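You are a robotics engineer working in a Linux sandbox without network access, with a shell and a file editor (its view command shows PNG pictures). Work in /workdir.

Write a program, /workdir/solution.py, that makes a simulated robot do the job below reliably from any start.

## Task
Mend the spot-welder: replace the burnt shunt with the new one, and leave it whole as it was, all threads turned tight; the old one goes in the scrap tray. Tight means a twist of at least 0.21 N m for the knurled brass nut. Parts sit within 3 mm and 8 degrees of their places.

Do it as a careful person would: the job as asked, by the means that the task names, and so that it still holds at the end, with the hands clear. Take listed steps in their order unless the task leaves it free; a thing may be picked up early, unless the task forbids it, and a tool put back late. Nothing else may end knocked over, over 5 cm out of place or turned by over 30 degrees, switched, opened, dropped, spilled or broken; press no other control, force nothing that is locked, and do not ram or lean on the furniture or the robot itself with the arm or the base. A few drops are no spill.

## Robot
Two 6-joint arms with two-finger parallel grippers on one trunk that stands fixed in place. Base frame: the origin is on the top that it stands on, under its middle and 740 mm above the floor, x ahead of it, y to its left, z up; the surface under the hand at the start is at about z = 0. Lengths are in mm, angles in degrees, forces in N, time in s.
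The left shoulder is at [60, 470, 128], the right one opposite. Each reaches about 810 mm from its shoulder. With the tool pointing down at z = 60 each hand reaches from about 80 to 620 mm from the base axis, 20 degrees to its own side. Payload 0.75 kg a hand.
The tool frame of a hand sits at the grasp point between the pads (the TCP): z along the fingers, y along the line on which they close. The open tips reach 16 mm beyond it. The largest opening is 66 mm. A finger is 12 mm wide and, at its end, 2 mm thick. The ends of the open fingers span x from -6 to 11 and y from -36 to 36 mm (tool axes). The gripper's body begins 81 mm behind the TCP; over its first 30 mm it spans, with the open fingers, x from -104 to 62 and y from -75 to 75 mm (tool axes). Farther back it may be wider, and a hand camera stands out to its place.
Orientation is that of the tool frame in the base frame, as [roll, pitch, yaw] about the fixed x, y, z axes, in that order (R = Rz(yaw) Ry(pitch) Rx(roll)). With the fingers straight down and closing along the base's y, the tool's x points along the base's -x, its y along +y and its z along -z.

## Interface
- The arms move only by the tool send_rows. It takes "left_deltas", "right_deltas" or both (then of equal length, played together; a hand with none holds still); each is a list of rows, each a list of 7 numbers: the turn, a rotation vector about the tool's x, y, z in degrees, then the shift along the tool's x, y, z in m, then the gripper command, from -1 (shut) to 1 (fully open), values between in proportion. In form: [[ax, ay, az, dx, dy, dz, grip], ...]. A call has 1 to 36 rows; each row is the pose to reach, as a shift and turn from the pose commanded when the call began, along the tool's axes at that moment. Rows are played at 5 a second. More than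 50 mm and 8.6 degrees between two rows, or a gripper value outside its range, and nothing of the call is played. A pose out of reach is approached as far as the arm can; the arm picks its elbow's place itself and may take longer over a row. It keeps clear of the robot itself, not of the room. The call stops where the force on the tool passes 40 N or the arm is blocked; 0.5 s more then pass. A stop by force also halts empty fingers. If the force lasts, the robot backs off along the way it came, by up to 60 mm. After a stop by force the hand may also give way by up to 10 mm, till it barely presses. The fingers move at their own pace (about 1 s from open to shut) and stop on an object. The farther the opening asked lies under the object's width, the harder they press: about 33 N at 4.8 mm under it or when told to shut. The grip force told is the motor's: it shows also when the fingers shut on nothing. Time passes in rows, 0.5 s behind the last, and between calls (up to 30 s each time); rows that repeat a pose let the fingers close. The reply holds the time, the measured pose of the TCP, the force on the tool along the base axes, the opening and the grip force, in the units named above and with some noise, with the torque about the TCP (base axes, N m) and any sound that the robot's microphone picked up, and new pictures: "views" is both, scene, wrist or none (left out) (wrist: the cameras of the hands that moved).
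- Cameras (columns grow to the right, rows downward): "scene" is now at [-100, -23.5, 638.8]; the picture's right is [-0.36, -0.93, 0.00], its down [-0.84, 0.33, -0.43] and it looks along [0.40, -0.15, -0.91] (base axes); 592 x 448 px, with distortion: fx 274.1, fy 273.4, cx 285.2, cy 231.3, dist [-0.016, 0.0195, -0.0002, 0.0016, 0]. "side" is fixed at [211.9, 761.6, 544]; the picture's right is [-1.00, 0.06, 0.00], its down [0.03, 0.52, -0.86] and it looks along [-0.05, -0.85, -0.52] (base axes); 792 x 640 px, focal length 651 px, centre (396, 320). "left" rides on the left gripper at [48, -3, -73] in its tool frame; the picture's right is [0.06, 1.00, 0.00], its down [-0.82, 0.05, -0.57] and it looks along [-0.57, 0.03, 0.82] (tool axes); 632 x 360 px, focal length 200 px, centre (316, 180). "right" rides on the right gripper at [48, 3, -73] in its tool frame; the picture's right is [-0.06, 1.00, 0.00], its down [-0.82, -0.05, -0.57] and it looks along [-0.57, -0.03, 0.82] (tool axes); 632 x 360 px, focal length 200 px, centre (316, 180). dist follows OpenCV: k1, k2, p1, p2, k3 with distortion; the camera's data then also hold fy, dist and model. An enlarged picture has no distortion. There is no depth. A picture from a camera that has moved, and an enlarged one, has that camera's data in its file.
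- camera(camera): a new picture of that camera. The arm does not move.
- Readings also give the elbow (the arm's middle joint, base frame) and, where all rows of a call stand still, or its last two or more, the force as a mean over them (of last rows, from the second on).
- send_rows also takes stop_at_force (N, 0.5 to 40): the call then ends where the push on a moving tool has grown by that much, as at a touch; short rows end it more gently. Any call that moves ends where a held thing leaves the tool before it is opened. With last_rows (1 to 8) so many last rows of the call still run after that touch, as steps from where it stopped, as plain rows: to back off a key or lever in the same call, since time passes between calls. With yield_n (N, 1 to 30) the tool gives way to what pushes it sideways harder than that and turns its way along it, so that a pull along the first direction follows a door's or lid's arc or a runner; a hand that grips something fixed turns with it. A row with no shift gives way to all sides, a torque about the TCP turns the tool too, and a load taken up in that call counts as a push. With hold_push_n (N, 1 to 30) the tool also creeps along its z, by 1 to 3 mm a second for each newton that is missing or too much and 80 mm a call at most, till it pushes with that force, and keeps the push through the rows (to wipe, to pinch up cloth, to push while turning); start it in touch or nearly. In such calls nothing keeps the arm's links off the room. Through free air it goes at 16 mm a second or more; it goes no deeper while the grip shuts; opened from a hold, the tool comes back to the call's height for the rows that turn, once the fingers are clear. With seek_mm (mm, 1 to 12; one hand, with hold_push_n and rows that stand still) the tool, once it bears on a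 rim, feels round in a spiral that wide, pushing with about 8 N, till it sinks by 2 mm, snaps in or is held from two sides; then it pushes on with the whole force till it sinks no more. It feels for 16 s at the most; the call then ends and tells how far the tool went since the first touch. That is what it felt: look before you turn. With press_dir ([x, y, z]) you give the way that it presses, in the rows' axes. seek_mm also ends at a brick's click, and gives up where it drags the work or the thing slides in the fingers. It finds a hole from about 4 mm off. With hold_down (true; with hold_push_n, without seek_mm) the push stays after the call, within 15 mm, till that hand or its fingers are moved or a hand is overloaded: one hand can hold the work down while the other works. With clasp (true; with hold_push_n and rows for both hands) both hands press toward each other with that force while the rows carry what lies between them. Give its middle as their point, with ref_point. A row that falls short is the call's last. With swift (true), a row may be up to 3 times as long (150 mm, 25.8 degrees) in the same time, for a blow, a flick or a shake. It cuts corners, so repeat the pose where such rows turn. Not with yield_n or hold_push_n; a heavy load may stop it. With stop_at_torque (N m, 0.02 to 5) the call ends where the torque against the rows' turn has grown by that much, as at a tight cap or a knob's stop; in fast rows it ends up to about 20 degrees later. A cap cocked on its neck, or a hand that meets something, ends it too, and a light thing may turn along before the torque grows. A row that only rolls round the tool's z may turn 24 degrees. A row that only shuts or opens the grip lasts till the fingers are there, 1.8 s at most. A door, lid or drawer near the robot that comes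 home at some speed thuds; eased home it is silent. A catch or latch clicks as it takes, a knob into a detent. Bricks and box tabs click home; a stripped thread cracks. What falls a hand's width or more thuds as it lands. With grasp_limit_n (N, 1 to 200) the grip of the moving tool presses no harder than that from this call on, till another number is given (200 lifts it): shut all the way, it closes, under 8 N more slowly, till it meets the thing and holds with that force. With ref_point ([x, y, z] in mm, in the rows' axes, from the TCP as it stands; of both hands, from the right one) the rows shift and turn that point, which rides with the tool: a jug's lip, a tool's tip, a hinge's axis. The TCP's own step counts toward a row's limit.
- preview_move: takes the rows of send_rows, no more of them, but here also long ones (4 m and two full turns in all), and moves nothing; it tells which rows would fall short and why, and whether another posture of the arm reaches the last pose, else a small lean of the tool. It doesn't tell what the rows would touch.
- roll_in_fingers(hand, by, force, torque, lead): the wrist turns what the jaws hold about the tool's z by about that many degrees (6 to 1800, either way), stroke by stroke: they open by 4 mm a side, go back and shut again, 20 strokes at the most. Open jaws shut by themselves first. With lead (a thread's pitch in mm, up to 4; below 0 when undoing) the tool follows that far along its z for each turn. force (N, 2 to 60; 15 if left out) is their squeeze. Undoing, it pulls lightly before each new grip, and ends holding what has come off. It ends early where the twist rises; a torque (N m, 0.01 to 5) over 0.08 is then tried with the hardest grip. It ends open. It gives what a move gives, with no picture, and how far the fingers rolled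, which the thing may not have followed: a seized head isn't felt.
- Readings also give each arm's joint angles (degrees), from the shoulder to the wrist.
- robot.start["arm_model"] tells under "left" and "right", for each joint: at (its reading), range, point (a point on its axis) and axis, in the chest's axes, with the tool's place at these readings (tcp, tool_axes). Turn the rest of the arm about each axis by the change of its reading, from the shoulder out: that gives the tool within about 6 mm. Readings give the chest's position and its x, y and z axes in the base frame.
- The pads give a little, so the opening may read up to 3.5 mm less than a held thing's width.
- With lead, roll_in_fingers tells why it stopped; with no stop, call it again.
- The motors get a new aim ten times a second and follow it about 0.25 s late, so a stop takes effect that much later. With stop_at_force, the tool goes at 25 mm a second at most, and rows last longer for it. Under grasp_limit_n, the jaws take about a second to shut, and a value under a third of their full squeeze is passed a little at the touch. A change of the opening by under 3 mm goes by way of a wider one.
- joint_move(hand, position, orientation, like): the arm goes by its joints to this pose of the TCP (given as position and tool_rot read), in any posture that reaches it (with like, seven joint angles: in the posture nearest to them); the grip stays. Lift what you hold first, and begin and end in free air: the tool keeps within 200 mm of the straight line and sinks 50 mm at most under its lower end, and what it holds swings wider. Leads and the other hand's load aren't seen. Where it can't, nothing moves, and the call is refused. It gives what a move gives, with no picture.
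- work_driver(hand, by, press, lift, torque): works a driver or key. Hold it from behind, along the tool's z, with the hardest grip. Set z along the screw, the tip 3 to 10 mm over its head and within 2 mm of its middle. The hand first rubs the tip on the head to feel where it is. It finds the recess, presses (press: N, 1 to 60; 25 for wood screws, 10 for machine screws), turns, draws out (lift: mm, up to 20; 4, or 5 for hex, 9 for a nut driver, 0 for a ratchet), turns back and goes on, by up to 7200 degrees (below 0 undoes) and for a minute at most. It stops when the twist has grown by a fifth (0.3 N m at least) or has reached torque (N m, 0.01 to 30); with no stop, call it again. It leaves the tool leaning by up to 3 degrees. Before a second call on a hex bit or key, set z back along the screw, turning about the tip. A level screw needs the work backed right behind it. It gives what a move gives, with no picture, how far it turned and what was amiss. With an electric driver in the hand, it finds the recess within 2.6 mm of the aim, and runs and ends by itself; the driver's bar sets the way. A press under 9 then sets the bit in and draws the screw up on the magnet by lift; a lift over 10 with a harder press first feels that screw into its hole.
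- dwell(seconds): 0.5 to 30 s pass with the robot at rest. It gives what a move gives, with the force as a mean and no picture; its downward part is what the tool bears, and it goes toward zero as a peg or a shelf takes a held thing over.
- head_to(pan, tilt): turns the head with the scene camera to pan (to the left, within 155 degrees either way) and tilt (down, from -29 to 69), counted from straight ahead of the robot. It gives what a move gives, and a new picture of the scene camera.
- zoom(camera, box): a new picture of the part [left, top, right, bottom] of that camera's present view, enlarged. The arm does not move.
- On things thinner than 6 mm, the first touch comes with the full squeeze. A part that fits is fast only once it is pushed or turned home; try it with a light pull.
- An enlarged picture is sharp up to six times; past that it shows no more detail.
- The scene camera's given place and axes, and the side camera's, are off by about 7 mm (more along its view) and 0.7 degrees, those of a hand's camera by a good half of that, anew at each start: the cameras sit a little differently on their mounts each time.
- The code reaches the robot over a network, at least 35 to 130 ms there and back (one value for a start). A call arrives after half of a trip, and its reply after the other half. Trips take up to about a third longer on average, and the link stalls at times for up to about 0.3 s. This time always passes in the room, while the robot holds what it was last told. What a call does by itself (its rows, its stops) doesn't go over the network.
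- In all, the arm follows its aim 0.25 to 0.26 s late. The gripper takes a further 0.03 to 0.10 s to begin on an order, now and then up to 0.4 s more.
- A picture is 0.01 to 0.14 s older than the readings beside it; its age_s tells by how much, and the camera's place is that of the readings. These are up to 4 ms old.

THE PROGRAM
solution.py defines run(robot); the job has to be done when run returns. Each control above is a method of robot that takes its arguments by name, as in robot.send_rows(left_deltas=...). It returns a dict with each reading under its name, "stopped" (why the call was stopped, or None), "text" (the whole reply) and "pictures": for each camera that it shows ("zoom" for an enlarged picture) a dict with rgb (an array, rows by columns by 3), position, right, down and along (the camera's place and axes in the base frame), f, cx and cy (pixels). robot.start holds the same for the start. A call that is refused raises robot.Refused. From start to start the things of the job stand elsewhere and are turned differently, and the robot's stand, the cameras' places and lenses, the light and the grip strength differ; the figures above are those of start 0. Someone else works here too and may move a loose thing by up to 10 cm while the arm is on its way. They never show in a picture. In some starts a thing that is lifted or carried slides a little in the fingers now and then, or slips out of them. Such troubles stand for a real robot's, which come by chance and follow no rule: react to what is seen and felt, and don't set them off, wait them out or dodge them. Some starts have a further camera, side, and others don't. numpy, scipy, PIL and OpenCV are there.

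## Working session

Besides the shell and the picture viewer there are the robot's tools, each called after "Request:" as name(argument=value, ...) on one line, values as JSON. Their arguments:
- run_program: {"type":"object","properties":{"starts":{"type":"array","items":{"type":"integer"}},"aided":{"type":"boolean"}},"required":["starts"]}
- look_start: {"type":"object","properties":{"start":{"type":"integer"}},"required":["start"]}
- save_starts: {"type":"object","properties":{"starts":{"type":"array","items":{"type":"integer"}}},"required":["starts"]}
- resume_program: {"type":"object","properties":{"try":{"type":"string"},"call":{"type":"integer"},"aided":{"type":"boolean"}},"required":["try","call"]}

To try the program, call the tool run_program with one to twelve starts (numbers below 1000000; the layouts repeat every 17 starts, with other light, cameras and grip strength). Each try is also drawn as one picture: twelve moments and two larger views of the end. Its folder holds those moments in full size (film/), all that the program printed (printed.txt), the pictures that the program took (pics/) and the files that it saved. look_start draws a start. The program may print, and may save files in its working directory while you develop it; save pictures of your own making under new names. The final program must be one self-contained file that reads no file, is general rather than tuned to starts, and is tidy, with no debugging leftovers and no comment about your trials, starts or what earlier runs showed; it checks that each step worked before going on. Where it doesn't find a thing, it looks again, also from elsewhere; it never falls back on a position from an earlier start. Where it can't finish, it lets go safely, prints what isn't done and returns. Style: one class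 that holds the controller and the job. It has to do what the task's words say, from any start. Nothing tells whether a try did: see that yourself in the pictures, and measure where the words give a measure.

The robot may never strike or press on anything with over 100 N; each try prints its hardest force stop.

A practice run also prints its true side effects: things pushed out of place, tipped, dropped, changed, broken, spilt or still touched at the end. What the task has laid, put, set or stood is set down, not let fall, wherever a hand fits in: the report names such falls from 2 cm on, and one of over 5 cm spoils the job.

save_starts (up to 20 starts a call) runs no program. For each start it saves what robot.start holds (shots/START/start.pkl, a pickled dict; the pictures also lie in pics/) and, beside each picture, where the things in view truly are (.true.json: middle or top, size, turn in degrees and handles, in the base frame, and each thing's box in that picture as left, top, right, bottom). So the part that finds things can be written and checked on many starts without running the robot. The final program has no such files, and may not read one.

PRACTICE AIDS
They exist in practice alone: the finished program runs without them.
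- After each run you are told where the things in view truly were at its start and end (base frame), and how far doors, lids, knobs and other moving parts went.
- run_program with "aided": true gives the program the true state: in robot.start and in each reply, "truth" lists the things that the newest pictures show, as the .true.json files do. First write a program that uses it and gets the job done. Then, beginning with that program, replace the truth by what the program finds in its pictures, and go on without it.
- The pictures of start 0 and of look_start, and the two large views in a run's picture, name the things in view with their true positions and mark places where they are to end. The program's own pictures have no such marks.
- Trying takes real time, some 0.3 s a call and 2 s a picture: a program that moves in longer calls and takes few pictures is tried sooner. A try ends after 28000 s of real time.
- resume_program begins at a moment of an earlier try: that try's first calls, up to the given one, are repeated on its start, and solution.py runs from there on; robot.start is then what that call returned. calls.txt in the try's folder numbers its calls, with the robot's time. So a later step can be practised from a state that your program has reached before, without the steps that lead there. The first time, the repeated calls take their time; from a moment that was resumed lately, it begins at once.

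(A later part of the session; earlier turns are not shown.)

```bash
cd /workdir && cat src/c_vision.py
```

```text
# ---------------------------------------------------------------- fitting outlines to pictures

def project(picture, points):
    """Pixels of points that are given in the camera's frame."""
    return picture.centre + picture.focal * points[..., :2] / np.maximum(points[..., 2:], 3.0)


def sample(image, pixels):
    pixels = pixels.astype(np.float32)
    return cv2.remap(image, pixels[..., 0], pixels[..., 1], cv2.INTER_LINEAR, borderMode=cv2.BORDER_REPLICATE)


def tones(colours):
    """How much colours have of each look."""
    red, green, blue = np.moveaxis(colours, -1, 0)
    warm = (red - blue) / (red + blue + 30)
    copper = 2.5 * (red - green - 0.5 * np.maximum(green - blue, 0)) / (red + green + 30)
    light = 0.7 * np.log(red + green + blue + 30)
    return np.stack([warm, copper, light, -warm, -light, (red - green) / (red + green + 30)], -1)


def contrast(inner, outer, looks):
    """How well the colours on the two sides of edges suit their looks."""
    change = tones(inner) - tones(outer)
    change = np.concatenate([change, norm(change[..., :3], axis=-1, keepdims=True)], -1)
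    return np.take_along_axis(change, np.broadcast_to(looks, change.shape[:-1])[..., None], -1)[..., 0]


def in_view(picture, points):
    pixels = project(picture, points)
    size = np.array(picture.clear.shape[::-1])
    index = np.clip(pixels, 0, size - 1).astype(int)
    inside = (points[..., 2] > 20) & (pixels > 3).all(-1) & (pixels < size - 4).all(-1)
    return inside & (picture.clear[index[..., 1], index[..., 0]] > 0)


def seen_edges(picture, pose, outline, blockers=()):
    """The outline's rows that no blocker hides."""
    eye = picture.pose[:3, 3]
    rows = outline(apply(inv(pose), eye))
    return rows[~hidden(apply(pose, rows[:, :3]), eye, blockers)]


def search(picture, poses, outline, shifts, blur, blockers=()):
    """Tries each pose with each shift. Gives the pose whose outline has most contrast, and that contrast."""
    smooth = cv2.GaussianBlur(picture.image, (0, 0), blur / 2)
    moves = shifts @ picture.pose[:3, :3]
    best, best_score = poses[0], -1.0
    for pose in poses:
        rows = seen_edges(picture, pose, outline, blockers)
        rows = rows[::1 + len(rows) // 200]
        if not len(rows):
            continue
        local = inv(picture.pose) @ pose
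        points = apply(local, rows[:, :3]) + moves[:, None]
        pixels, across = project(picture, points), blur * unit((rows[:, 3:6] @ local[:3, :3].T)[:, :2])
        values = contrast(sample(smooth, pixels - across), sample(smooth, pixels + across), rows[:, 6].astype(int))
        shown = in_view(picture, points)
        scores = (np.tanh(np.maximum(values, -0.1) / 0.45) * shown).sum(1) / (0.75 * shown.sum(1) + 0.25 * len(rows))
        if scores.max() > best_score:
            best, best_score = frame(shifts[scores.argmax()]) @ pose, scores.max()
    return best, best_score


def edge_maps(picture, scale):
    """How plainly a shrunk picture shows an edge at each pixel, for each of eight directions."""
    image = cv2.resize(picture.image, None, fx=scale, fy=scale, interpolation=cv2.INTER_AREA)
    down, across = np.gradient(tones(cv2.GaussianBlur(image, (0, 0), 0.6))[..., :3], axis=(0, 1))
    edges = np.array([norm(np.cos(a) * across + np.sin(a) * down, axis=-1) for a in np.arange(8) * np.pi / 8])
    return ((edges / edges.max(0).clip(1e-6)) ** 4 * np.tanh(edges / 0.06)).astype(np.float32)


def attitudes(shape, middle):
    """A part's poses in every attitude about a point in the camera's frame, each with its outline."""
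    for polar in range(4, 180, 8):
        for azimuth in np.arange(0, 180, 180 if shape.round else 9 / np.sin(np.radians(polar))):
            side = turn((0, 0, azimuth)) @ turn((0, polar, 0))[:, 2]
            facing = frame(axes=Rotation.align_vectors(-middle, side)[0].as_matrix()) @ frame((0, 0, -shape.height / 2))
            rows = outline_of(shape)(side * norm(middle) + (0, 0, shape.height / 2))[::1 if shape.round else 2]
            for spin in range(0, 360, 12 if shape.round else 4):
                yield frame(middle, turn(unit(middle) * spin)) @ facing, rows


def sweep(picture, shape, middle, within):
    """Tries a part in every attitude within so many mm of a point. Gives the best few poses that differ."""
    middle, grain = apply(inv(picture.pose), middle), 0.8 if shape.round else 1.6
    scale = abs(middle[2]) / picture.focal / grain
    reach, rim = int(within / grain), int((within + 2 * shape.half[1]) / grain)
    edges = np.pad(edge_maps(picture, scale), ((0, 0), (rim, rim), (rim, rim))) - 0.25
    windows = np.lib.stride_tricks.sliding_window_view(edges, (2 * reach + 1,) * 2, (1, 2))
    found, best, marks = [], [], ((0, 0, 0), (0, 0, shape.height))
    for pose, rows in attitudes(shape, middle):
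        normals = rows[:, 3:6] @ pose[:3, :3].T
        kinds = np.round(np.arctan2(normals[:, 1], normals[:, 0]) * 8 / np.pi).astype(int) % 8
        pixels = (project(picture, apply(pose, rows[:, :3])) + 0.5) * scale + rim - reach
        x, y = np.clip(pixels, 0, np.array(windows.shape[2:0:-1]) - 1).astype(int).T
        _, apart = np.unique(x // 2 * 1000 + y // 2, return_index=True)
        scores = windows[kinds[apart], y[apart], x[apart]].sum(0) / np.sqrt(len(apart))
        shift = np.subtract(np.unravel_index(scores.argmax(), scores.shape)[::-1], reach) * grain
        found.append((scores.max(), picture.pose @ frame((*shift, 0)) @ pose))
    for _, pose in sorted(found, key=lambda each: -each[0]):
        if all(norm(apply(pose, marks) - apply(other, marks), axis=1).sum() > shape.height / 4 for other in best):
            best.append(pose)
        if len(best) == 12:
            break
    return best


def edges_near(picture, pixels, normals, looks, reach):
    """For each pixel, the distances along its normal to the edges that suit its look."""
    steps = np.arange(-reach - 3, reach + 3.01, 0.5)
    lines = pixels[:, None] + steps[:, None] * normals[:, None]
    sideways = normals[:, None, ::-1] * (-1, 1)
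    colours = np.mean([sample(picture.image, lines + k * sideways) for k in range(-2, 3)], 0)
    colours = cv2.GaussianBlur(colours, (7, 1), 1.0)
    slope = 2 * norm(np.gradient(colours, axis=1), axis=2)
    before, here, after = slope[:, 5:-7], slope[:, 6:-6], slope[:, 7:-5]
    good = (here >= before) & (here > after) & (here > 4)
    good &= contrast(colours[:, 2:-10], colours[:, 10:-2], looks[:, None]) > 0.13
    good &= here > 0.3 * (here * good).max(1, keepdims=True)
    return np.where(good, steps[6:-6] + 0.25 * (before - after) / np.minimum(before - 2 * here + after, -1e-6), 1e3)


def fit(pictures, pose, outline, doubt, reaches, blockers=(), prior=None):
    """Moves a pose till its outline lies on the pictures' edges.

    doubt tells how far the turn and the shift may be from the prior. The result holds the pose,
    its covariance, and the edge points that were found with their share and their count.
    """
    prior = pose if prior is None else prior
    stiffness = np.diag(1 / np.square(doubt, dtype=float))
    result = SimpleNamespace(pose=pose, share=0.0, count=0, points=np.zeros((0, 3)), spread=inv(stiffness))
    for reach in reaches:
        views = []
        for picture in pictures:
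            rows, local = seen_edges(picture, pose, outline, blockers), inv(picture.pose) @ pose
            rows = rows[in_view(picture, apply(local, rows[:, :3]))]
            if len(rows):
                pixels = project(picture, apply(local, rows[:, :3]))
                normals = unit((rows[:, 3:6] @ local[:3, :3].T)[:, :2])
                found = edges_near(picture, pixels, normals, rows[:, 6].astype(int), reach)
                views.append((picture, rows[:, :3], normals, found + (pixels * normals).sum(1)[:, None]))
        if not views:
            return result
        for step in range(5):
            errors, slopes = [], []
            for picture, points, normals, found in views:
                local = apply(inv(picture.pose) @ pose, points)
                gaps = found - (project(picture, local) * normals).sum(1)[:, None]
                errors.append(np.take_along_axis(gaps, abs(gaps).argmin(1)[:, None], 1)[:, 0])
                pull = np.c_[normals, -(normals * local[:, :2]).sum(1) / local[:, 2]] * picture.focal / local[:, 2:]
                pull = pull @ picture.pose[:3, :3].T
                slopes.append(np.c_[np.radians(np.cross(points @ pose[:3, :3].T, pull)), pull])
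            errors, slopes = np.concatenate(errors), np.vstack(slopes)
            scale = max(0.9, reach / 2 * 0.7 ** step)
            weights = 0.5 / (scale * (1 + (errors / scale) ** 2)) ** 2
            spread = inv(slopes.T @ (slopes * weights[:, None]) + stiffness)
            pose = nudge(pose, spread @ (slopes.T @ (weights * errors) - stiffness @ offset(pose, prior)))
        hits = abs(errors) < 1.3
        points = apply(pose, np.vstack([view[1] for view in views])[hits])
        result = SimpleNamespace(pose=pose, share=hits.mean(), count=hits.sum(), points=points, spread=spread)
    return result


def merit(picture, found):
    """How many mm of outline bear a fit out, as the camera sees them; less for what is missing."""
    eye = picture.pose[:3, 3]
    seen = unit(found.points - eye) * norm(found.pose[:3, 3] - eye)
    crowding = np.exp(-(norm(seen - seen[:, None], axis=-1) / 1.5) ** 2).sum(1)
    return np.sqrt(found.share) * (2.66 / crowding).sum()


# ---------------------------------------------------------------- maps of the bench

def bench_map(picture, welder, blockers):
    """The bench from above, cell by cell: 1 where something lies on it, -1 where it is bare, 0 where it is hidden."""
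    points = apply(welder, CELLS.reshape(-1, 3))
    local = apply(inv(picture.pose), points)
    shown = (in_view(picture, local) & ~hidden(points, picture.pose[:3, 3], blockers)).reshape(CELLS.shape[:2])
    colours = sample(cv2.GaussianBlur(picture.image, (0, 0), 0.7), project(picture, local.reshape(CELLS.shape)))
    warmth = tones(colours)[..., YELLOW]
    covered = np.zeros(shown.shape, np.float32)
    for ground, hue in ((shown & ON_PLATE, warmth), (shown & ~ON_PLATE, -warmth)):
        if ground.any():
            covered[ground] = np.clip(5 * (0.6 - hue[ground] / max(np.percentile(hue[ground], 70), 0.05)), -1, 1)
    return covered


def peaks(scores, least, shape):
    """The best few cells of a map that lie a thing's length apart."""
    for _ in range(5):
        cell = np.unravel_index(scores.argmax(), scores.shape)
        if scores[cell] > least:
            yield cell
        scores[norm(CELLS - CELLS[cell], axis=-1) < max(30, shape.half[1])] = 0


def changed_places(before, after, welder, shape):
    """The points on the bench toward which two pictures of the same view differ most."""
    points = apply(welder, CELLS)
    local = apply(inv(after.pose), points)
    change = cv2.GaussianBlur((tones(after.image) - tones(before.image))[..., :3], (0, 0), 1)
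    change = norm(sample(change - np.median(change, (0, 1)), project(after, local)), axis=-1)
    change = np.tanh(change / 0.25) ** 2 * (in_view(after, local) & (abs(points[..., 1]) < 540))
    change = cv2.GaussianBlur(change, (0, 0), 0.45 * shape.half[1] / CELL)
    return [points[cell] for cell in peaks(change, 0.08, shape)]


def likely_places(covered, shape):
    """The poses, in the welder's frame, at which a shape's footprint best suits a map of the bench."""
    side = 2 * int((shape.half[1] + 50) / CELL) + 1
    patch = (np.indices((side, side)).transpose(1, 2, 0) - side // 2) * CELL
    yaws, scores = (0,) if shape.round else range(0, 180, 6), []
    for yaw in yaws:
        turned = patch @ turn((0, 0, yaw))[:2, :2]
        beyond = norm(patch, axis=-1) - shape.half[0] if shape.round else (abs(turned) - shape.half).max(-1)
        inside, around = (area / area.sum() for area in (beyond < 0, (beyond > 6) & (beyond < 22)))
        match, lopsided = (cv2.filter2D(covered, -1, kernel, borderType=cv2.BORDER_CONSTANT)
                           for kernel in (inside - around, around * np.sign(turned[..., 0])))
        scores.append(match - 0.6 * abs(lopsided))
    choice = np.argmax(scores, 0)
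    return [level((*CELLS[cell][:2], PLATE[1][2] * ON_PLATE[cell]), yaws[choice[cell]])
            for cell in peaks(np.max(scores, 0), 0.6, shape)]


# ---------------------------------------------------------------- grips

@functools.lru_cache
def hand_hull(opening):
    """Points on the fingers and round the gripper's body and camera, in the tool's frame."""
    points = [(x, y, -76) for x in range(-108, 69, 22) for y in range(0, 81, 20)] + [(67, 0, -58), (67, 20, -58)]
    for back, share in itertools.product(np.r_[0:40:4, 40:82:8], np.linspace(-1, 1, 5)):
        wide, thick = share * min(4.5 + 0.4 * back, 31), min(2 + 0.48 * back, 30)
        points += [(3 + wide, opening / 2 + 0.05 * back, TIP - back), (3 + 0.7 * wide, opening / 2 + thick, TIP - back)]
    return np.vstack([points, np.multiply(points, (1, -1, 1))])


def part_hull(shape):
    """Points on the outside of a part."""
    if shape.round:
        return np.vstack([circle((0, 0, z), radius, np.zeros(3), 16)[:, :3] for z, radius in shape.above])
    faces = [(side * shape.half[0], *(row[:2] - depth * row[2:]))
             for side in (-1, 0, 1) for depth in (0, shape.tab) for row in shunt_profile()[::3]]
    return np.vstack([faces, corners((*np.negative(shape.half), 0), (*shape.half, shape.tab))])


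def makeshift_holds(shape):
    """Grips from all sides: the tool's pose in a part's frame, the width between the pads, and how deep they reach."""
    if shape.round:
        pinches = [(frame((0, 0, (shape.foot + shape.height) / 2)), 2 * shape.half[0]),
                   (frame((0, 0, shape.height / 2), turn((90, 0, 0))), shape.height)]
    else:
        pinches = [(frame((0, 0, 24)), 2 * shape.arch), (level((0, 0, shape.height - 4), 90), 2 * shape.half[0])]
    for (pinch, width), lean, depth in itertools.product(pinches, np.arange(-180, 180, 7.5), (9, 5, 1.5)):
        pose = pinch @ downward((0, 0, 0), 0, lean) @ frame((-3, 0, depth - TIP))
        if not within_part(shape, apply(pose, hand_hull(width + 2))).any():
            yield pose, width, depth


def righted(in_hand):
    """The pose of a load when the hand leans so that it is as nearly upright as the bench allows."""
    x, _, z = in_hand[:3, 2]
    return downward((0, 0, 0), 0, np.hypot(x, z) * np.clip(np.degrees(np.arctan2(x, -z)), *LEANS)) @ in_hand
```

```bash
cd /workdir && cat src/d_arm.py src/e_see.py
```

```text
class WelderRepair:
    """The controller of the two arms and the job that they do."""

    def __init__(self, robot):
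        self.robot = robot
        self.state = dict(robot.start)
        self.left, self.right = self.make_arm("left", 1), self.make_arm("right", -1)
        self.welder = None
        self.scene_pose = None
        self.scene_before = None
        self.lenses = dict(robot.start["pictures"])
        self.nuts, self.collars = ([self.make_part(f"{arm.name} {name}", shape, arm) for arm in (self.left, self.right)]
                                   for name, shape in (("nut", NUT), ("collar", COLLAR)))
        self.burnt = self.make_part("burnt shunt", SHUNT, self.right)
        self.spare = self.make_part("new shunt", SHUNT, self.left)
        self.tray = self.make_part("scrap tray", TRAY, self.right)
        self.parts = self.nuts + self.collars + [self.burnt, self.spare]

    @staticmethod
    def make_part(name, shape, arm):
        return SimpleNamespace(name=name, shape=shape, arm=arm, pose=None, seat=None, on_stud=False,
                               in_hand=None, well_held=False, tried=[], twist=0.0)

    def call(self, control, **arguments):
        reply = getattr(self.robot, control)(**arguments)
        if control != "zoom":
            self.state.update(reply)
        return reply

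    # ------------------------------------------------------------ the arms' model

    def make_arm(self, name, side):
        model, chest = self.state["arm_model"][name], np.array(self.state["chest position"])
        arm = SimpleNamespace(
            name=name, side=side, opening=66.0, load=None, resting=False, sightings=[], weights=None,
            zero=np.array(model["at"])[JOINTS], limits=np.array(model["range"])[JOINTS],
            points=np.array(model["point"])[JOINTS] + chest, axes=unit(np.array(model["axis"])[JOINTS]),
            home=frame(model["tcp"] + chest, Rotation.from_matrix(np.transpose(model["tool_axes"])).as_matrix()))
        arm.command, arm.slack = self.joints(arm), SLACK.copy()
        arm.doubt = np.array([np.diag([0.5, 0.2 * slack]) ** 2 for slack in SLACK])
        arm.mount = inv(self.reading(arm)) @ self.told_pose(self.state["pictures"][name])
        return arm

    def reading(self, arm):
        angles = self.state[arm.name + "_tool_rot"]
        return frame(self.state[arm.name + "_position"], Rotation.from_euler("xyz", angles, degrees=True).as_matrix())

    def width(self, arm):
        return self.state[arm.name + "_gripper_width"]

    def joints(self, arm):
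        """The joint angles, refined by the tool's pose, which is read more finely."""
        return self.inverse(arm, self.reading(arm), np.array(self.state[arm.name + "_joint angles"])[JOINTS])

    @staticmethod
    def forward(arm, joints):
        """The pose that is read at these joint angles, and its Jacobian."""
        pose, axes, points = np.eye(4), [], []
        for axis, point, angle in zip(arm.axes, arm.points, joints - arm.zero):
            axes.append(pose[:3, :3] @ axis)
            points.append(apply(pose, point))
            rotation = turn(axis * angle)
            pose = pose @ frame(point - rotation @ point, rotation)
        pose = pose @ arm.home
        return pose, np.c_[axes, np.radians(np.cross(axes, pose[:3, 3] - points))].T

    def inverse(self, arm, goal, joints):
        for _ in range(40):
            pose, jacobian = self.forward(arm, joints)
            step = np.linalg.solve(jacobian.T @ jacobian + 1e-3 * np.eye(6), jacobian.T @ offset(goal, pose))
            joints = joints + step * min(1.0, 20 / max(abs(step).max(), 1e-9))
            if abs(step).max() < 1e-3:
                break
        return joints

    def posture(self, arm, joints):
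        """A posture with the ways in which joint offsets, sag and the arm's footing can displace the tool."""
        pose, jacobian = self.forward(arm, joints)
        lever = pose[:3, 3] - arm.points[0]
        footing = np.eye(6)
        footing[3:, :3] = np.radians(np.cross(np.eye(3), lever)).T
        sag = jacobian * jacobian[5] * (0, 0.08, 0.1, 0.4, 0.4, 0)
        causes = np.c_[jacobian * (1.5, 1, 1, 2, 1.5, 2), footing * (0.5, 0.5, 0.5, 10, 10, 3), sag]
        heavy = arm.load if arm.load is not None and arm.load.shape is SHUNT else None
        return SimpleNamespace(joints=joints, pose=pose, causes=causes, heavy=heavy, age=len(arm.sightings))

    @staticmethod
    def kinship(a, b):
        """The covariance of the tool's displacements in two postures."""
        near = np.exp(-0.5 * norm((a.joints - b.joints) / (25, 25, 25, 25, 25, 80)) ** 2)
        shared = near + 0.003 * min(a.age, b.age) + 2.0 * (a.heavy is not None and a.heavy is b.heavy)
        return a.causes @ b.causes.T + shared * np.diag(np.square([0.25, 0.25, 0.15, 1.0, 1.0, 1.2]))

    def learn(self, arm, pose, spread):
        """Takes in a sighting of the tool's true pose (Gaussian process regression over the postures)."""
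        sighting = self.posture(arm, self.joints(arm))
        sighting.error = offset(pose, sighting.pose)
        sighting.row = [self.kinship(sighting, other) for other in arm.sightings + [sighting]]
        sighting.row[-1] += spread + np.diag(np.square([0.08] * 3 + [0.1] * 3))
        arm.sightings.append(sighting)
        count = len(arm.sightings)
        blocks = [[arm.sightings[i].row[j] if j <= i else arm.sightings[j].row[i].T for j in range(count)]
                  for i in range(count)]
        arm.weights = np.linalg.solve(np.block(blocks), np.concatenate([each.error for each in arm.sightings]))

    def displacement(self, arm, joints):
        if not arm.sightings:
            return np.zeros(6)
        here = self.posture(arm, joints)
        return np.hstack([self.kinship(here, other) for other in arm.sightings]) @ arm.weights

    def tool(self, arm):
        """Where the tool truly is."""
        return nudge(self.reading(arm), self.displacement(arm, self.joints(arm)))

    def solve(self, arm, goal):
        """The joint angles, elbow up, at which the tool truly is at the goal; None if there are none."""
        way = goal[:3, 3] - WRIST * goal[:3, 2] - arm.points[1]
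        if norm(way) > STRETCH:
            return None
        waist = -arm.side * np.degrees(np.arctan2(way[1], way[0]))
        joints = np.array([waist, 10.0, 90.0, 0.0, 80.0, 0.0])
        pose, jacobian = self.forward(arm, joints)
        joints[5] = offset(goal, pose)[:3] @ jacobian[:3, 5]
        joints = self.inverse(arm, goal, joints)
        for _ in range(2):
            joints[5] = (joints[5] + 180) % 360 - 180
            aim = nudge(goal, -self.displacement(arm, joints))
            joints = self.inverse(arm, aim, joints)
        within = (joints > arm.limits[:, 0] + 2).all() and (joints < arm.limits[:, 1] - 2).all()
        return joints if within and norm(offset(aim, self.forward(arm, joints)[0])) < 0.1 else None

    def learn_slack(self, arm, sense, moved):
        """Updates each joint's command and slack from how far it trails (a Kalman filter for each)."""
        lag = arm.command - self.joints(arm)
        for joint in np.flatnonzero(sense):
            surprise = lag[joint] - sense[joint] * arm.slack[joint]
            if moved[joint] * sense[joint] < 0.1:
                if surprise * sense[joint] < 0.05:
                    continue
                surprise += 0.05 * sense[joint]
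            effect, doubt = np.array([1, sense[joint]]), arm.doubt[joint]
            gain = doubt @ effect / (effect @ doubt @ effect + JITTER[joint] ** 2)
            arm.command[joint] -= gain[0] * surprise
            arm.slack[joint] += gain[1] * surprise
            arm.doubt[joint] = doubt - np.outer(gain, effect @ doubt)
        arm.slack = np.clip(arm.slack, 0.4 * SLACK, 1.7 * SLACK)

    # ------------------------------------------------------------ moving

    def play(self, arm, commands, **options):
        """Sends joint commands as rows. Tells whether they were played to the end."""
        arm.resting = False
        grip = float(np.clip(arm.opening / 33 - 1, -1, 1))
        travel = min(norm((commands[-1] - arm.command) * (1, 1, 1, 1, 1, 0.03)), 40)
        arm.doubt[:, 0, 0] += 0.02 ** 2 + (0.008 * travel) ** 2
        arm.doubt[:, 1, 1] += (0.002 * travel * SLACK) ** 2
        for first in range(0, len(commands), 36):
            origin, batch = inv(self.forward(arm, arm.command)[0]), commands[first:first + 36]
            steps = [origin @ self.forward(arm, joints)[0] for joints in batch]
            rows = [[*rotvec(step).tolist(), *(step[:3, 3] / 1000).tolist(), grip] for step in steps]
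            stopped = self.call("send_rows", **{arm.name + "_deltas": rows}, **options)["stopped"]
            arm.command = self.joints(arm) if stopped else batch[-1].copy()
            arm.doubt[:, 0, 0] += 0.2 ** 2 * bool(stopped)
            if arm.load and ("left the tool" in str(stopped) or self.width(arm) < 4):
                part, part.pose, arm.load = arm.load, self.held(arm), None
                self.set_grip(arm, 10)
                raise RuntimeError(f"the {part.name} slipped from the fingers")
            if stopped:
                return False
        return True

    def reach(self, arm, goal):
        joints = self.solve(arm, goal)
        expect(joints is not None, f"the {arm.name} hand cannot reach its goal")
        return joints

    def miss(self, arm, goal):
        """What the tool lacks of the goal, reckoned at the underside of its load or at its fingertips."""
        point = frame(arm.load.in_hand[:3, 3] if arm.load else (0, 0, TIP))
        return offset(goal @ point, self.tool(arm) @ point)

    def spare_joints(self, arm, goal):
        """Joint angles for the goal that leave a joint at rest where moving it would do more harm than good."""
        before = self.joints(arm)
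        step, (pose, jacobian) = self.reach(arm, goal) - before, self.forward(arm, before)
        jacobian[3:] += np.radians(np.cross(jacobian[:3].T, 20 * pose[:3, 2])).T
        yaw = 0.25 if arm.load and arm.load.shape is SHUNT else 0.5
        harm = jacobian / np.array([0.25, 0.25, yaw, 0.3, 0.3, 0.8])[:, None]
        reversing = (arm.command - before) * np.sign(step) < 0.3 * arm.slack
        scatter = (norm(harm, axis=0) * JITTER * np.where(reversing, 1.4, 1.0)) ** 2
        choices = []
        for moving in np.array(list(itertools.product((False, True), repeat=6)))[1:]:
            trial = np.zeros(6)
            trial[moving] = np.linalg.lstsq(harm[:, moving], harm @ step, rcond=None)[0]
            choices.append((norm(harm @ (trial - step)) ** 2 + scatter[moving].sum(), before + trial))
        return min(choices, key=lambda choice: choice[0])[1]

    def glide(self, arm, goal, pace=10.0, touching=False):
        """Goes straight to the goal, each joint's command leading by what its friction holds back."""
        start, before = self.reading(arm), self.joints(arm)
        way = offset(self.forward(arm, self.spare_joints(arm, goal))[0], start)
        count = 2 + int(1.6 * max(norm(way[3:]) / pace, norm(way[:3]) / 5))
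        joints, placed, sense, commands = before, before, np.zeros(6), []
        resting = np.clip(arm.command - before, -0.4 * arm.slack, 0.4 * arm.slack)
        for share in np.sin(np.pi / 2 * np.arange(1, count + 1) / count):
            joints = self.inverse(arm, nudge(start, way * share), joints)
            moving = (abs(joints - placed) > 0.04) | ((joints - placed) * sense > 0)
            sense, placed = np.where(moving, np.sign(joints - placed), sense), np.where(moving, joints, placed)
            commands.append(placed + np.where(sense, sense * arm.slack, resting))
        if not touching:
            expect(self.play(arm, commands), f"the {arm.name} hand met something")
            self.learn_slack(arm, sense, self.joints(arm) - before)
        else:
            self.play(arm, commands)

    def settle(self, arm, goal, sideways=0.7, upright=1.2):
        """Glides to the goal and corrects till the tool is within the bounds."""
        for _ in range(9):
            miss = self.miss(arm, goal)
            if norm(miss[3:5]) < sideways and abs(miss[5]) < upright and norm(miss[:3]) < 1.3:
                return
            self.glide(arm, goal)
        expect(norm(self.miss(arm, goal)[3:]) < 8, f"the {arm.name} hand does not come to its goal")

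    def swing(self, arm, goal):
        """Travels through free air to a goal at about the same height, easing in and out."""
        before, after = self.joints(arm), self.reach(arm, goal)
        path = [self.forward(arm, before + share * (after - before))[0] for share in np.linspace(0, 1, 9)]
        steps = np.array([offset(b, a) for a, b in zip(path, path[1:])])
        count = 2 + int(8 * max(norm(steps[:, 3:], axis=1).max() / 20, norm(steps[:, :3], axis=1).max() / 4.8))
        commands = []
        for share in (1 - np.cos(np.pi * np.arange(1, count + 1) / count)) / 2:
            joints = before + share * (after - before)
            pose = self.forward(arm, joints)[0]
            sunk = (1 - share) * self.lowest(arm, path[0]) + share * self.lowest(arm, path[-1]) - self.lowest(arm, pose)
            commands.append(self.inverse(arm, raised(pose, max(sunk, 0)), joints))
        expect(self.play(arm, commands), f"the {arm.name} arm was stopped on its way")

    def urge(self, arm, rise, roll=0.0, pace=20.0, **options):
        """Raises the command and rolls it clockwise about the tool's axis, whether the hand can follow or not."""
        start = arm.command
        end = self.inverse(arm, raised(self.forward(arm, start)[0], rise), start)
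        end[5] -= arm.side * roll
        count = int(np.ceil(max(abs(roll) / pace, abs(rise) / 4, 1)))
        return self.play(arm, [start + (end - start) * (k + 1) / count for k in range(count)], **options)

    def stir(self, arm, radius):
        """Swings the wrist's command round a spiral, so that a load that bears on a stud finds its way onto it."""
        swell = np.r_[np.linspace(0.2, 1, 32), np.linspace(0.75, 0, 4)] * np.degrees(radius / WRIST)
        circling = swell * np.exp(0.75j * np.arange(36))
        self.play(arm, [arm.command + (0, 0, 0, each.real, each.imag, 0) for each in circling])

    def relax(self, arm):
        """Takes back whatever the command presses with."""
        joints = self.joints(arm)
        self.play(arm, [joints + np.clip(arm.command - joints, -0.3 * arm.slack, 0.3 * arm.slack)])

    def set_grip(self, arm, opening):
        self.relax(arm)
        arm.opening = min(opening, 66.0)
        self.play(arm, [arm.command] * 3)

    # ------------------------------------------------------------ seeing

    @staticmethod
    def told_pose(data):
        axes = np.c_[data["right"], data["down"], data["along"]]
        return frame(data["position"], Rotation.from_matrix(axes).as_matrix())

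    def picture(self, arm=None, target=None, span=0.0):
        """A picture from a hand's camera or, with no arm, from the head's; enlarged to span mm round a target."""
        name = arm.name if arm else "scene"
        lens = self.lenses[name]
        pose = self.tool(arm) @ arm.mount if arm else self.scene_pose
        size = np.array(lens["rgb"].shape[1::-1], float)
        middle, half = size / 2, size / 2
        if target is not None:
            x, y, depth = apply(inv(pose), target)
            half = half * np.clip(span * lens["f"] / max(depth, 1.0) / size[1], 1 / 8, 1)
            middle = np.clip((lens["cx"], lens["cy"]) + lens["f"] * np.array([x, y]) / max(depth, 1.0), half, size - half)
        data = self.call("zoom", camera=name, box=np.r_[middle - half, middle + half].tolist())["pictures"]["zoom"]
        picture = SimpleNamespace(image=np.asarray(data["rgb"], np.float32), pose=pose, focal=data["f"],
                                  centre=np.array([data["cx"], data["cy"]]) - 0.5,
                                  clear=np.ones(data["rgb"].shape[:2], np.uint8))
        if arm:
            self.mask_fingers(arm, picture)
        return picture

    def mask_fingers(self, arm, picture):
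        lower = [(-3, -0.7, 17), (9, -0.7, 17), (-3, 3, 17), (9, 3, 17), (-17, 2.5, -22), (23, 2.5, -22),
                 (-11, 21, -22), (17, 21, -22)]
        upper = lower[4:] + [(x, y, z) for x in (-28, 34) for y in (4, 30) for z in (-42, -65)]
        for side, piece in itertools.product((-1, 1), (lower, upper)):
            points = (np.array(piece) + (0, self.width(arm) / 2, 0)) * (1, side, 1)
            pixels = project(picture, apply(inv(arm.mount), points))
            cv2.fillConvexPoly(picture.clear, cv2.convexHull(pixels.astype(np.int32)), 0)

    def calibrate_mount(self, arm):
        """Finds where the hand's camera sits from how it sees the fingers."""
        tool = self.tool(arm)
        picture = self.picture(arm, apply(tool, (0, 0, 8)), 62)
        picture.clear[:] = 1
        picture.pose = np.eye(4)

        def outline(eye):
            return fingers_outline(self.width(arm), eye)

        guess, _ = search(picture, [inv(arm.mount)], outline, grid((10, 1), (10, 1), (27, 3)), 5)
        guess, _ = search(picture, [guess], outline, grid((1.5, 0.3), (1.5, 0.3), (4, 1)), 2)
        found = fit([picture], guess, outline, [0.35] * 3 + [5] * 3, (5, 3, 2))
        if found.share > 0.6:
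            arm.mount = inv(found.pose)
        return found.share > 0.6

    def blockers(self, but=None):
        """Boxes round the parts whose places are known."""
        boxes = []
        for part in self.parts:
            if part is not but and part.pose is not None:
                pose = self.held(part.arm) if part.arm.load is part else part.pose
                if part.shape is SHUNT:
                    boxes += [(pose, (-16, -83, 0), (16, 83, 5.5)), (pose, (-16, -26, 0), (16, 26, 51))]
                else:
                    reach = part.shape.half[0]
                    boxes.append((pose, (-reach, -reach, 0.5), (reach, reach, part.shape.height - 0.5)))
        return boxes

    def sight(self, arm, *details):
        """Measures the tool's true pose from how its camera sees the welder. Tells whether that worked."""
        pictures = [self.picture(arm)] + [self.picture(arm, point, 110) for point in details]
        camera, blockers = pictures[0].pose, self.blockers()
        starts, doubt, reaches = [self.welder], [0.3] * 3 + [0.5] * 3, (7, 5, 3)
        if len(arm.sightings) < 2:
            swings = [nudge(camera, np.r_[0, 0, yaw, 0, 0, 0]) @ inv(camera) @ self.welder for yaw in range(-8, 9, 2)]
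            starts.append(search(pictures[0], swings, welder_outline, grid((44, 4), (44, 4), (10, 10)), 5)[0])
            doubt, reaches = [4] * 3 + [20] * 3, (20, 14, 10) + reaches
        found = max((fit(pictures[:1], start, welder_outline, doubt, reaches, blockers) for start in starts),
                    key=lambda each: each.count)
        found = fit(pictures, found.pose, welder_outline, [4] * 3 + [20] * 3, (4, 3, 3), blockers)
        if found.share < 0.55 or found.count < 60:
            return False
        tool = self.welder @ inv(found.pose) @ camera @ inv(arm.mount)
        carry = np.eye(6)
        carry[3:, :3] = np.radians(np.cross(np.eye(3), tool[:3, 3] - self.welder[:3, 3])).T
        self.learn(arm, tool, 2 * carry @ found.spread @ carry.T)
        return True

    def find_welder(self):
        """Finds the welder on the bench, and by it the true pose of the head's camera."""
        for pan, tilt_down in ((0, 62), (20, 55), (-20, 55)):
            self.lenses["scene"] = self.call("head_to", pan=pan, tilt=tilt_down)["pictures"]["scene"]
            self.scene_pose = self.told_pose(self.lenses["scene"])
            whole = self.picture()
            starts = [level(turn((0, 0, pan)) @ (260, 0, 0), pan + yaw) for yaw in range(-24, 25, 4)]
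            guess, _ = search(whole, starts, welder_outline, grid((170, 8), (220, 8), (0, 1)), 3)
            found = fit([whole], guess, welder_outline, [1, 1, 3, 15, 15, 12], (6, 4, 3))
            close = [self.picture(None, apply(found.pose, (40, y, 40)), 240) for y in (-125, 110)]
            found = fit(close, found.pose, welder_outline, [1, 1, 3, 15, 15, 12], (8, 5, 3, 3))
            if found.share > 0.5:
                self.welder = level((*found.pose[:2, 3], 0), heading(found.pose))
                self.scene_pose = self.welder @ inv(found.pose) @ self.scene_pose
                return
        raise RuntimeError("the welder is not to be seen")

    def obstacles(self, but=None):
        return self.blockers(but) + [(self.welder, np.add(low, 1), np.add(high, -1)) for low, high in SOLIDS]

    def surroundings(self, but=None):
        """Boxes round everything that a hand can meet."""
        boxes = [(self.welder, *box) for box in SOLIDS + BULK] + [(np.eye(4), *box) for box in STAND]
        if self.tray.pose is not None:
            (x, y), z = TRAY.half, TRAY.height
            boxes += [(self.tray.pose @ level((0, 0, 0), yaw), low, (x, y, z))
                      for yaw in (0, 180) for low in ((x - 6, -y, 0), (-x, y - 6, 0))]
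        return boxes + self.blockers(but)

    def is_another(self, part, middle, eye):
        """Whether what an eye sees at a point is rather another part of that kind."""
        others = [middle_of(other.shape, other.pose) for other in self.parts
                  if other is not part and other.pose is not None and other.shape.round == part.shape.round]
        return part is not self.tray and any(norm(np.cross(unit(middle - eye), each - eye)) < 14 for each in others)

    def look_at(self, arm, part, within, place=None, least=0.5):
        """Looks for a thing within so many mm of a pose, or of its last one. Tells whether it is there."""
        shape, outline, blockers = part.shape, outline_of(part.shape), self.obstacles(but=part)
        place = part.pose if place is None else place
        middle = middle_of(shape, place)
        picture = self.picture(arm, middle, 2 * (within + shape.half[1] + 12))
        step = max(0.8, 3 * norm(middle - picture.pose[:3, 3]) / picture.focal)
        yaws = [0] if shape.round else grid((min(4 + within / 2, 12), 2.5))[:, 0]
        guess, _ = search(picture, [nudge(place, (0, 0, yaw, 0, 0, 0)) for yaw in yaws], outline,
                          grid((within, step), (within, step), (0.6 * within if arm else 0, 6)), 4, blockers)
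        doubt = [1, 1, 3, 4, 4, 4] if arm else [0.1, 0.1, 3, 4, 4, 0.1]
        found = fit([picture], guess, outline, doubt, (8, 5, 3, 3), blockers)
        mistaken = self.is_another(part, middle_of(shape, found.pose), picture.pose[:3, 3])
        if mistaken or found.share < least or found.count < 80 * least:
            return False
        turned = 0 if shape.round else offset(found.pose, place)[2]
        part.pose = frame(found.pose[:3, 3], turn((0, 0, turned)) @ place[:3, :3])
        return True

    def recognise(self, arm, part, middle, least=1.0):
        """Looks for a part near a point, however it may lie. Tells whether it is there."""
        shape, blockers, within = part.shape, self.obstacles(but=part), 14 + 0.35 * part.shape.half[1]
        picture = self.picture(arm, middle, 2 * (within + shape.half[1] + 8))
        fits = [fit([picture], start, outline_of(shape), [8] * 3 + [15] * 3, (8, 6, 4, 3), blockers)
                for start in sweep(picture, shape, middle, within)]
        found = max(fits, key=lambda each: merit(picture, each))
        seen = middle_of(shape, found.pose)
        mistaken = norm(seen - middle) > within + 25 or self.is_another(part, seen, picture.pose[:3, 3])
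        if mistaken or merit(picture, found) < least * (53 if shape.round else 80):
            return False
        if shape is COLLAR and tilt(found.pose) > 90:
            found.pose = found.pose @ downward((0, 0, shape.height))
        part.pose = levelled(found.pose, 25 if arm and shape.round else 4)
        self.ground(part, unit(picture.pose[:3, 3] - seen))
        return True

    def ground(self, part, way):
        """Shifts a part's pose along a line on which it is in doubt, till it bears on something."""
        hull, boxes = apply(part.pose, part_hull(part.shape)), self.surroundings(but=part)
        shift = min(grid((25, 0.5))[:, 0], key=lambda each: gap(hull + each * way, boxes) ** 2 + (each / 8) ** 2)
        part.pose = frame(shift * way) @ part.pose

    def look_on_stud(self, part):
        """Looks whether a part is on its stud or studs, and how high it sits."""
        arm, outline, blockers = part.arm, outline_of(part.shape), self.blockers(but=part)
        self.sight(arm, part.seat[:3, 3])
        picture = self.picture(arm, apply(part.seat, (0, 0, 12)), 2 * part.shape.half[1] + 30)
        guess, _ = search(picture, [part.seat], outline, grid((1, 0.5), (1, 0.5), (6, 0.5)) + (0, 0, 5), 3, blockers)
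        found = fit([picture], guess, outline, [0.3, 0.3, 0.3, 0.8, 0.8, 5], (6, 4, 3), blockers, prior=part.seat)
        part.on_stud = found.share > 0.42 and found.count > 40
        if part.on_stud:
            part.pose = found.pose
        return part.on_stud

    def spot(self, arm, part):
        """Looks for a thing all over the bench, with a hand's camera or the head's. Tells whether it was found."""
        covered = bench_map(self.picture(arm), self.welder, self.obstacles(but=part))
        return any(self.look_at(arm, part, 25, self.welder @ place) for place in likely_places(covered, part.shape))

    def check_hold(self, arm):
        """Measures how the load sits in the fingers."""
        part, tool = arm.load, self.tool(arm)
        part.pose = tool @ part.in_hand
        shape, outline = part.shape, outline_of(part.shape)
        picture = self.picture(arm, apply(part.pose, (0, 0, 8)), 110 if shape is SHUNT else 50)
        kept = fit([picture], part.pose, outline, [0.7] * 3 + [0.5] * 3, (12, 8, 5, 3))
        pivots = [tool @ frame((0, 0, 10), turn((0, angle, 0))) @ frame((0, 0, -10)) @ part.in_hand
                  for angle in range(-20, 21, 5)]
        guess, _ = search(picture, pivots, outline, grid((8, 0.5), (1, 0.5), (8, 1)) @ tool[:3, :3].T, 4)
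        slid = fit([picture], guess, outline, [3] * 3 + [3] * 3, (8, 5, 3, 3), prior=part.pose)
        found = slid if slid.share > kept.share + 0.1 else kept
        if found.share > 0.4:
            part.pose, part.in_hand = found.pose, inv(tool) @ found.pose

    # ------------------------------------------------------------ searching

    def examine(self, part, middle):
        """Has a close look at how a part lies near a point. Tells whether it is there."""
        arm = part.arm
        for yaw, back in ((0, 60), (0, 0), (-60, 50), (60, 50)):
            view = self.aloft(arm, downward(middle, heading(self.welder) + yaw * arm.side) @ frame((back, 0, 0)))
            shown = not hidden([middle], (view @ arm.mount)[:3, 3], self.obstacles(but=part)).any()
            if shown and self.solve(arm, view) is not None and self.clearance(part, view, 66) > 5:
                self.travel(arm, view)
                self.set_grip(arm, 66)
                self.sight(arm)
                return self.recognise(arm, part, middle)
        return False

    def trace(self, part):
        """Looks for a part where it last was and where the scene has changed. Tells whether it was found."""
        self.rest(part.arm)
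        shape, eye, boxes = part.shape, self.scene_pose[:3, 3], self.surroundings(but=part)
        leads = [middle_of(shape, part.pose)]
        for point in changed_places(self.scene_before, self.picture(), self.welder, shape):
            ray = (eye - point) / (eye - point)[2]
            leads += [point + ray * (floor + shape.height / 2 - point[2]) for floor in (4, SHUNT.seat + 4)]
        leads = [lead for lead in leads if gap([lead], boxes) < shape.height + 8 and not self.is_another(part, lead, eye)]
        seen = any(self.recognise(None, part, lead, least) for least in (1.8, 1.0) for lead in leads)
        if not seen or (norm((part.pose - part.seat)[:2, 3]) < 8 and tilt(part.pose) < 15):
            seen = self.check_stud(part) or seen
        return seen or any(self.examine(part, lead) for lead in leads)

    def check_stud(self, part):
        self.travel(part.arm, part.seat @ self.hold_at_seat(part)[0])
        self.set_grip(part.arm, 66)
        return self.look_on_stud(part)

    def find(self, part):
        """Looks for a thing that may have left its place, from the head and from the hand."""
        arm, part.on_stud = part.arm, False
        if part is not self.tray and part.pose is not None and self.trace(part):
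            return
        self.rest(arm)
        if self.spot(None, part):
            return
        for x, y, yaw in ((-60, 230, 0), (60, 330, -60), (20, 120, -20), (-110, 120, -60)):
            view = self.welder @ downward((x, y * arm.side, 200), yaw * arm.side, 15)
            if self.solve(arm, view) is not None:
                self.travel(arm, view)
                self.sight(arm)
                if self.spot(arm, part):
                    return
        raise RuntimeError(f"the {part.name} is not to be seen")
```

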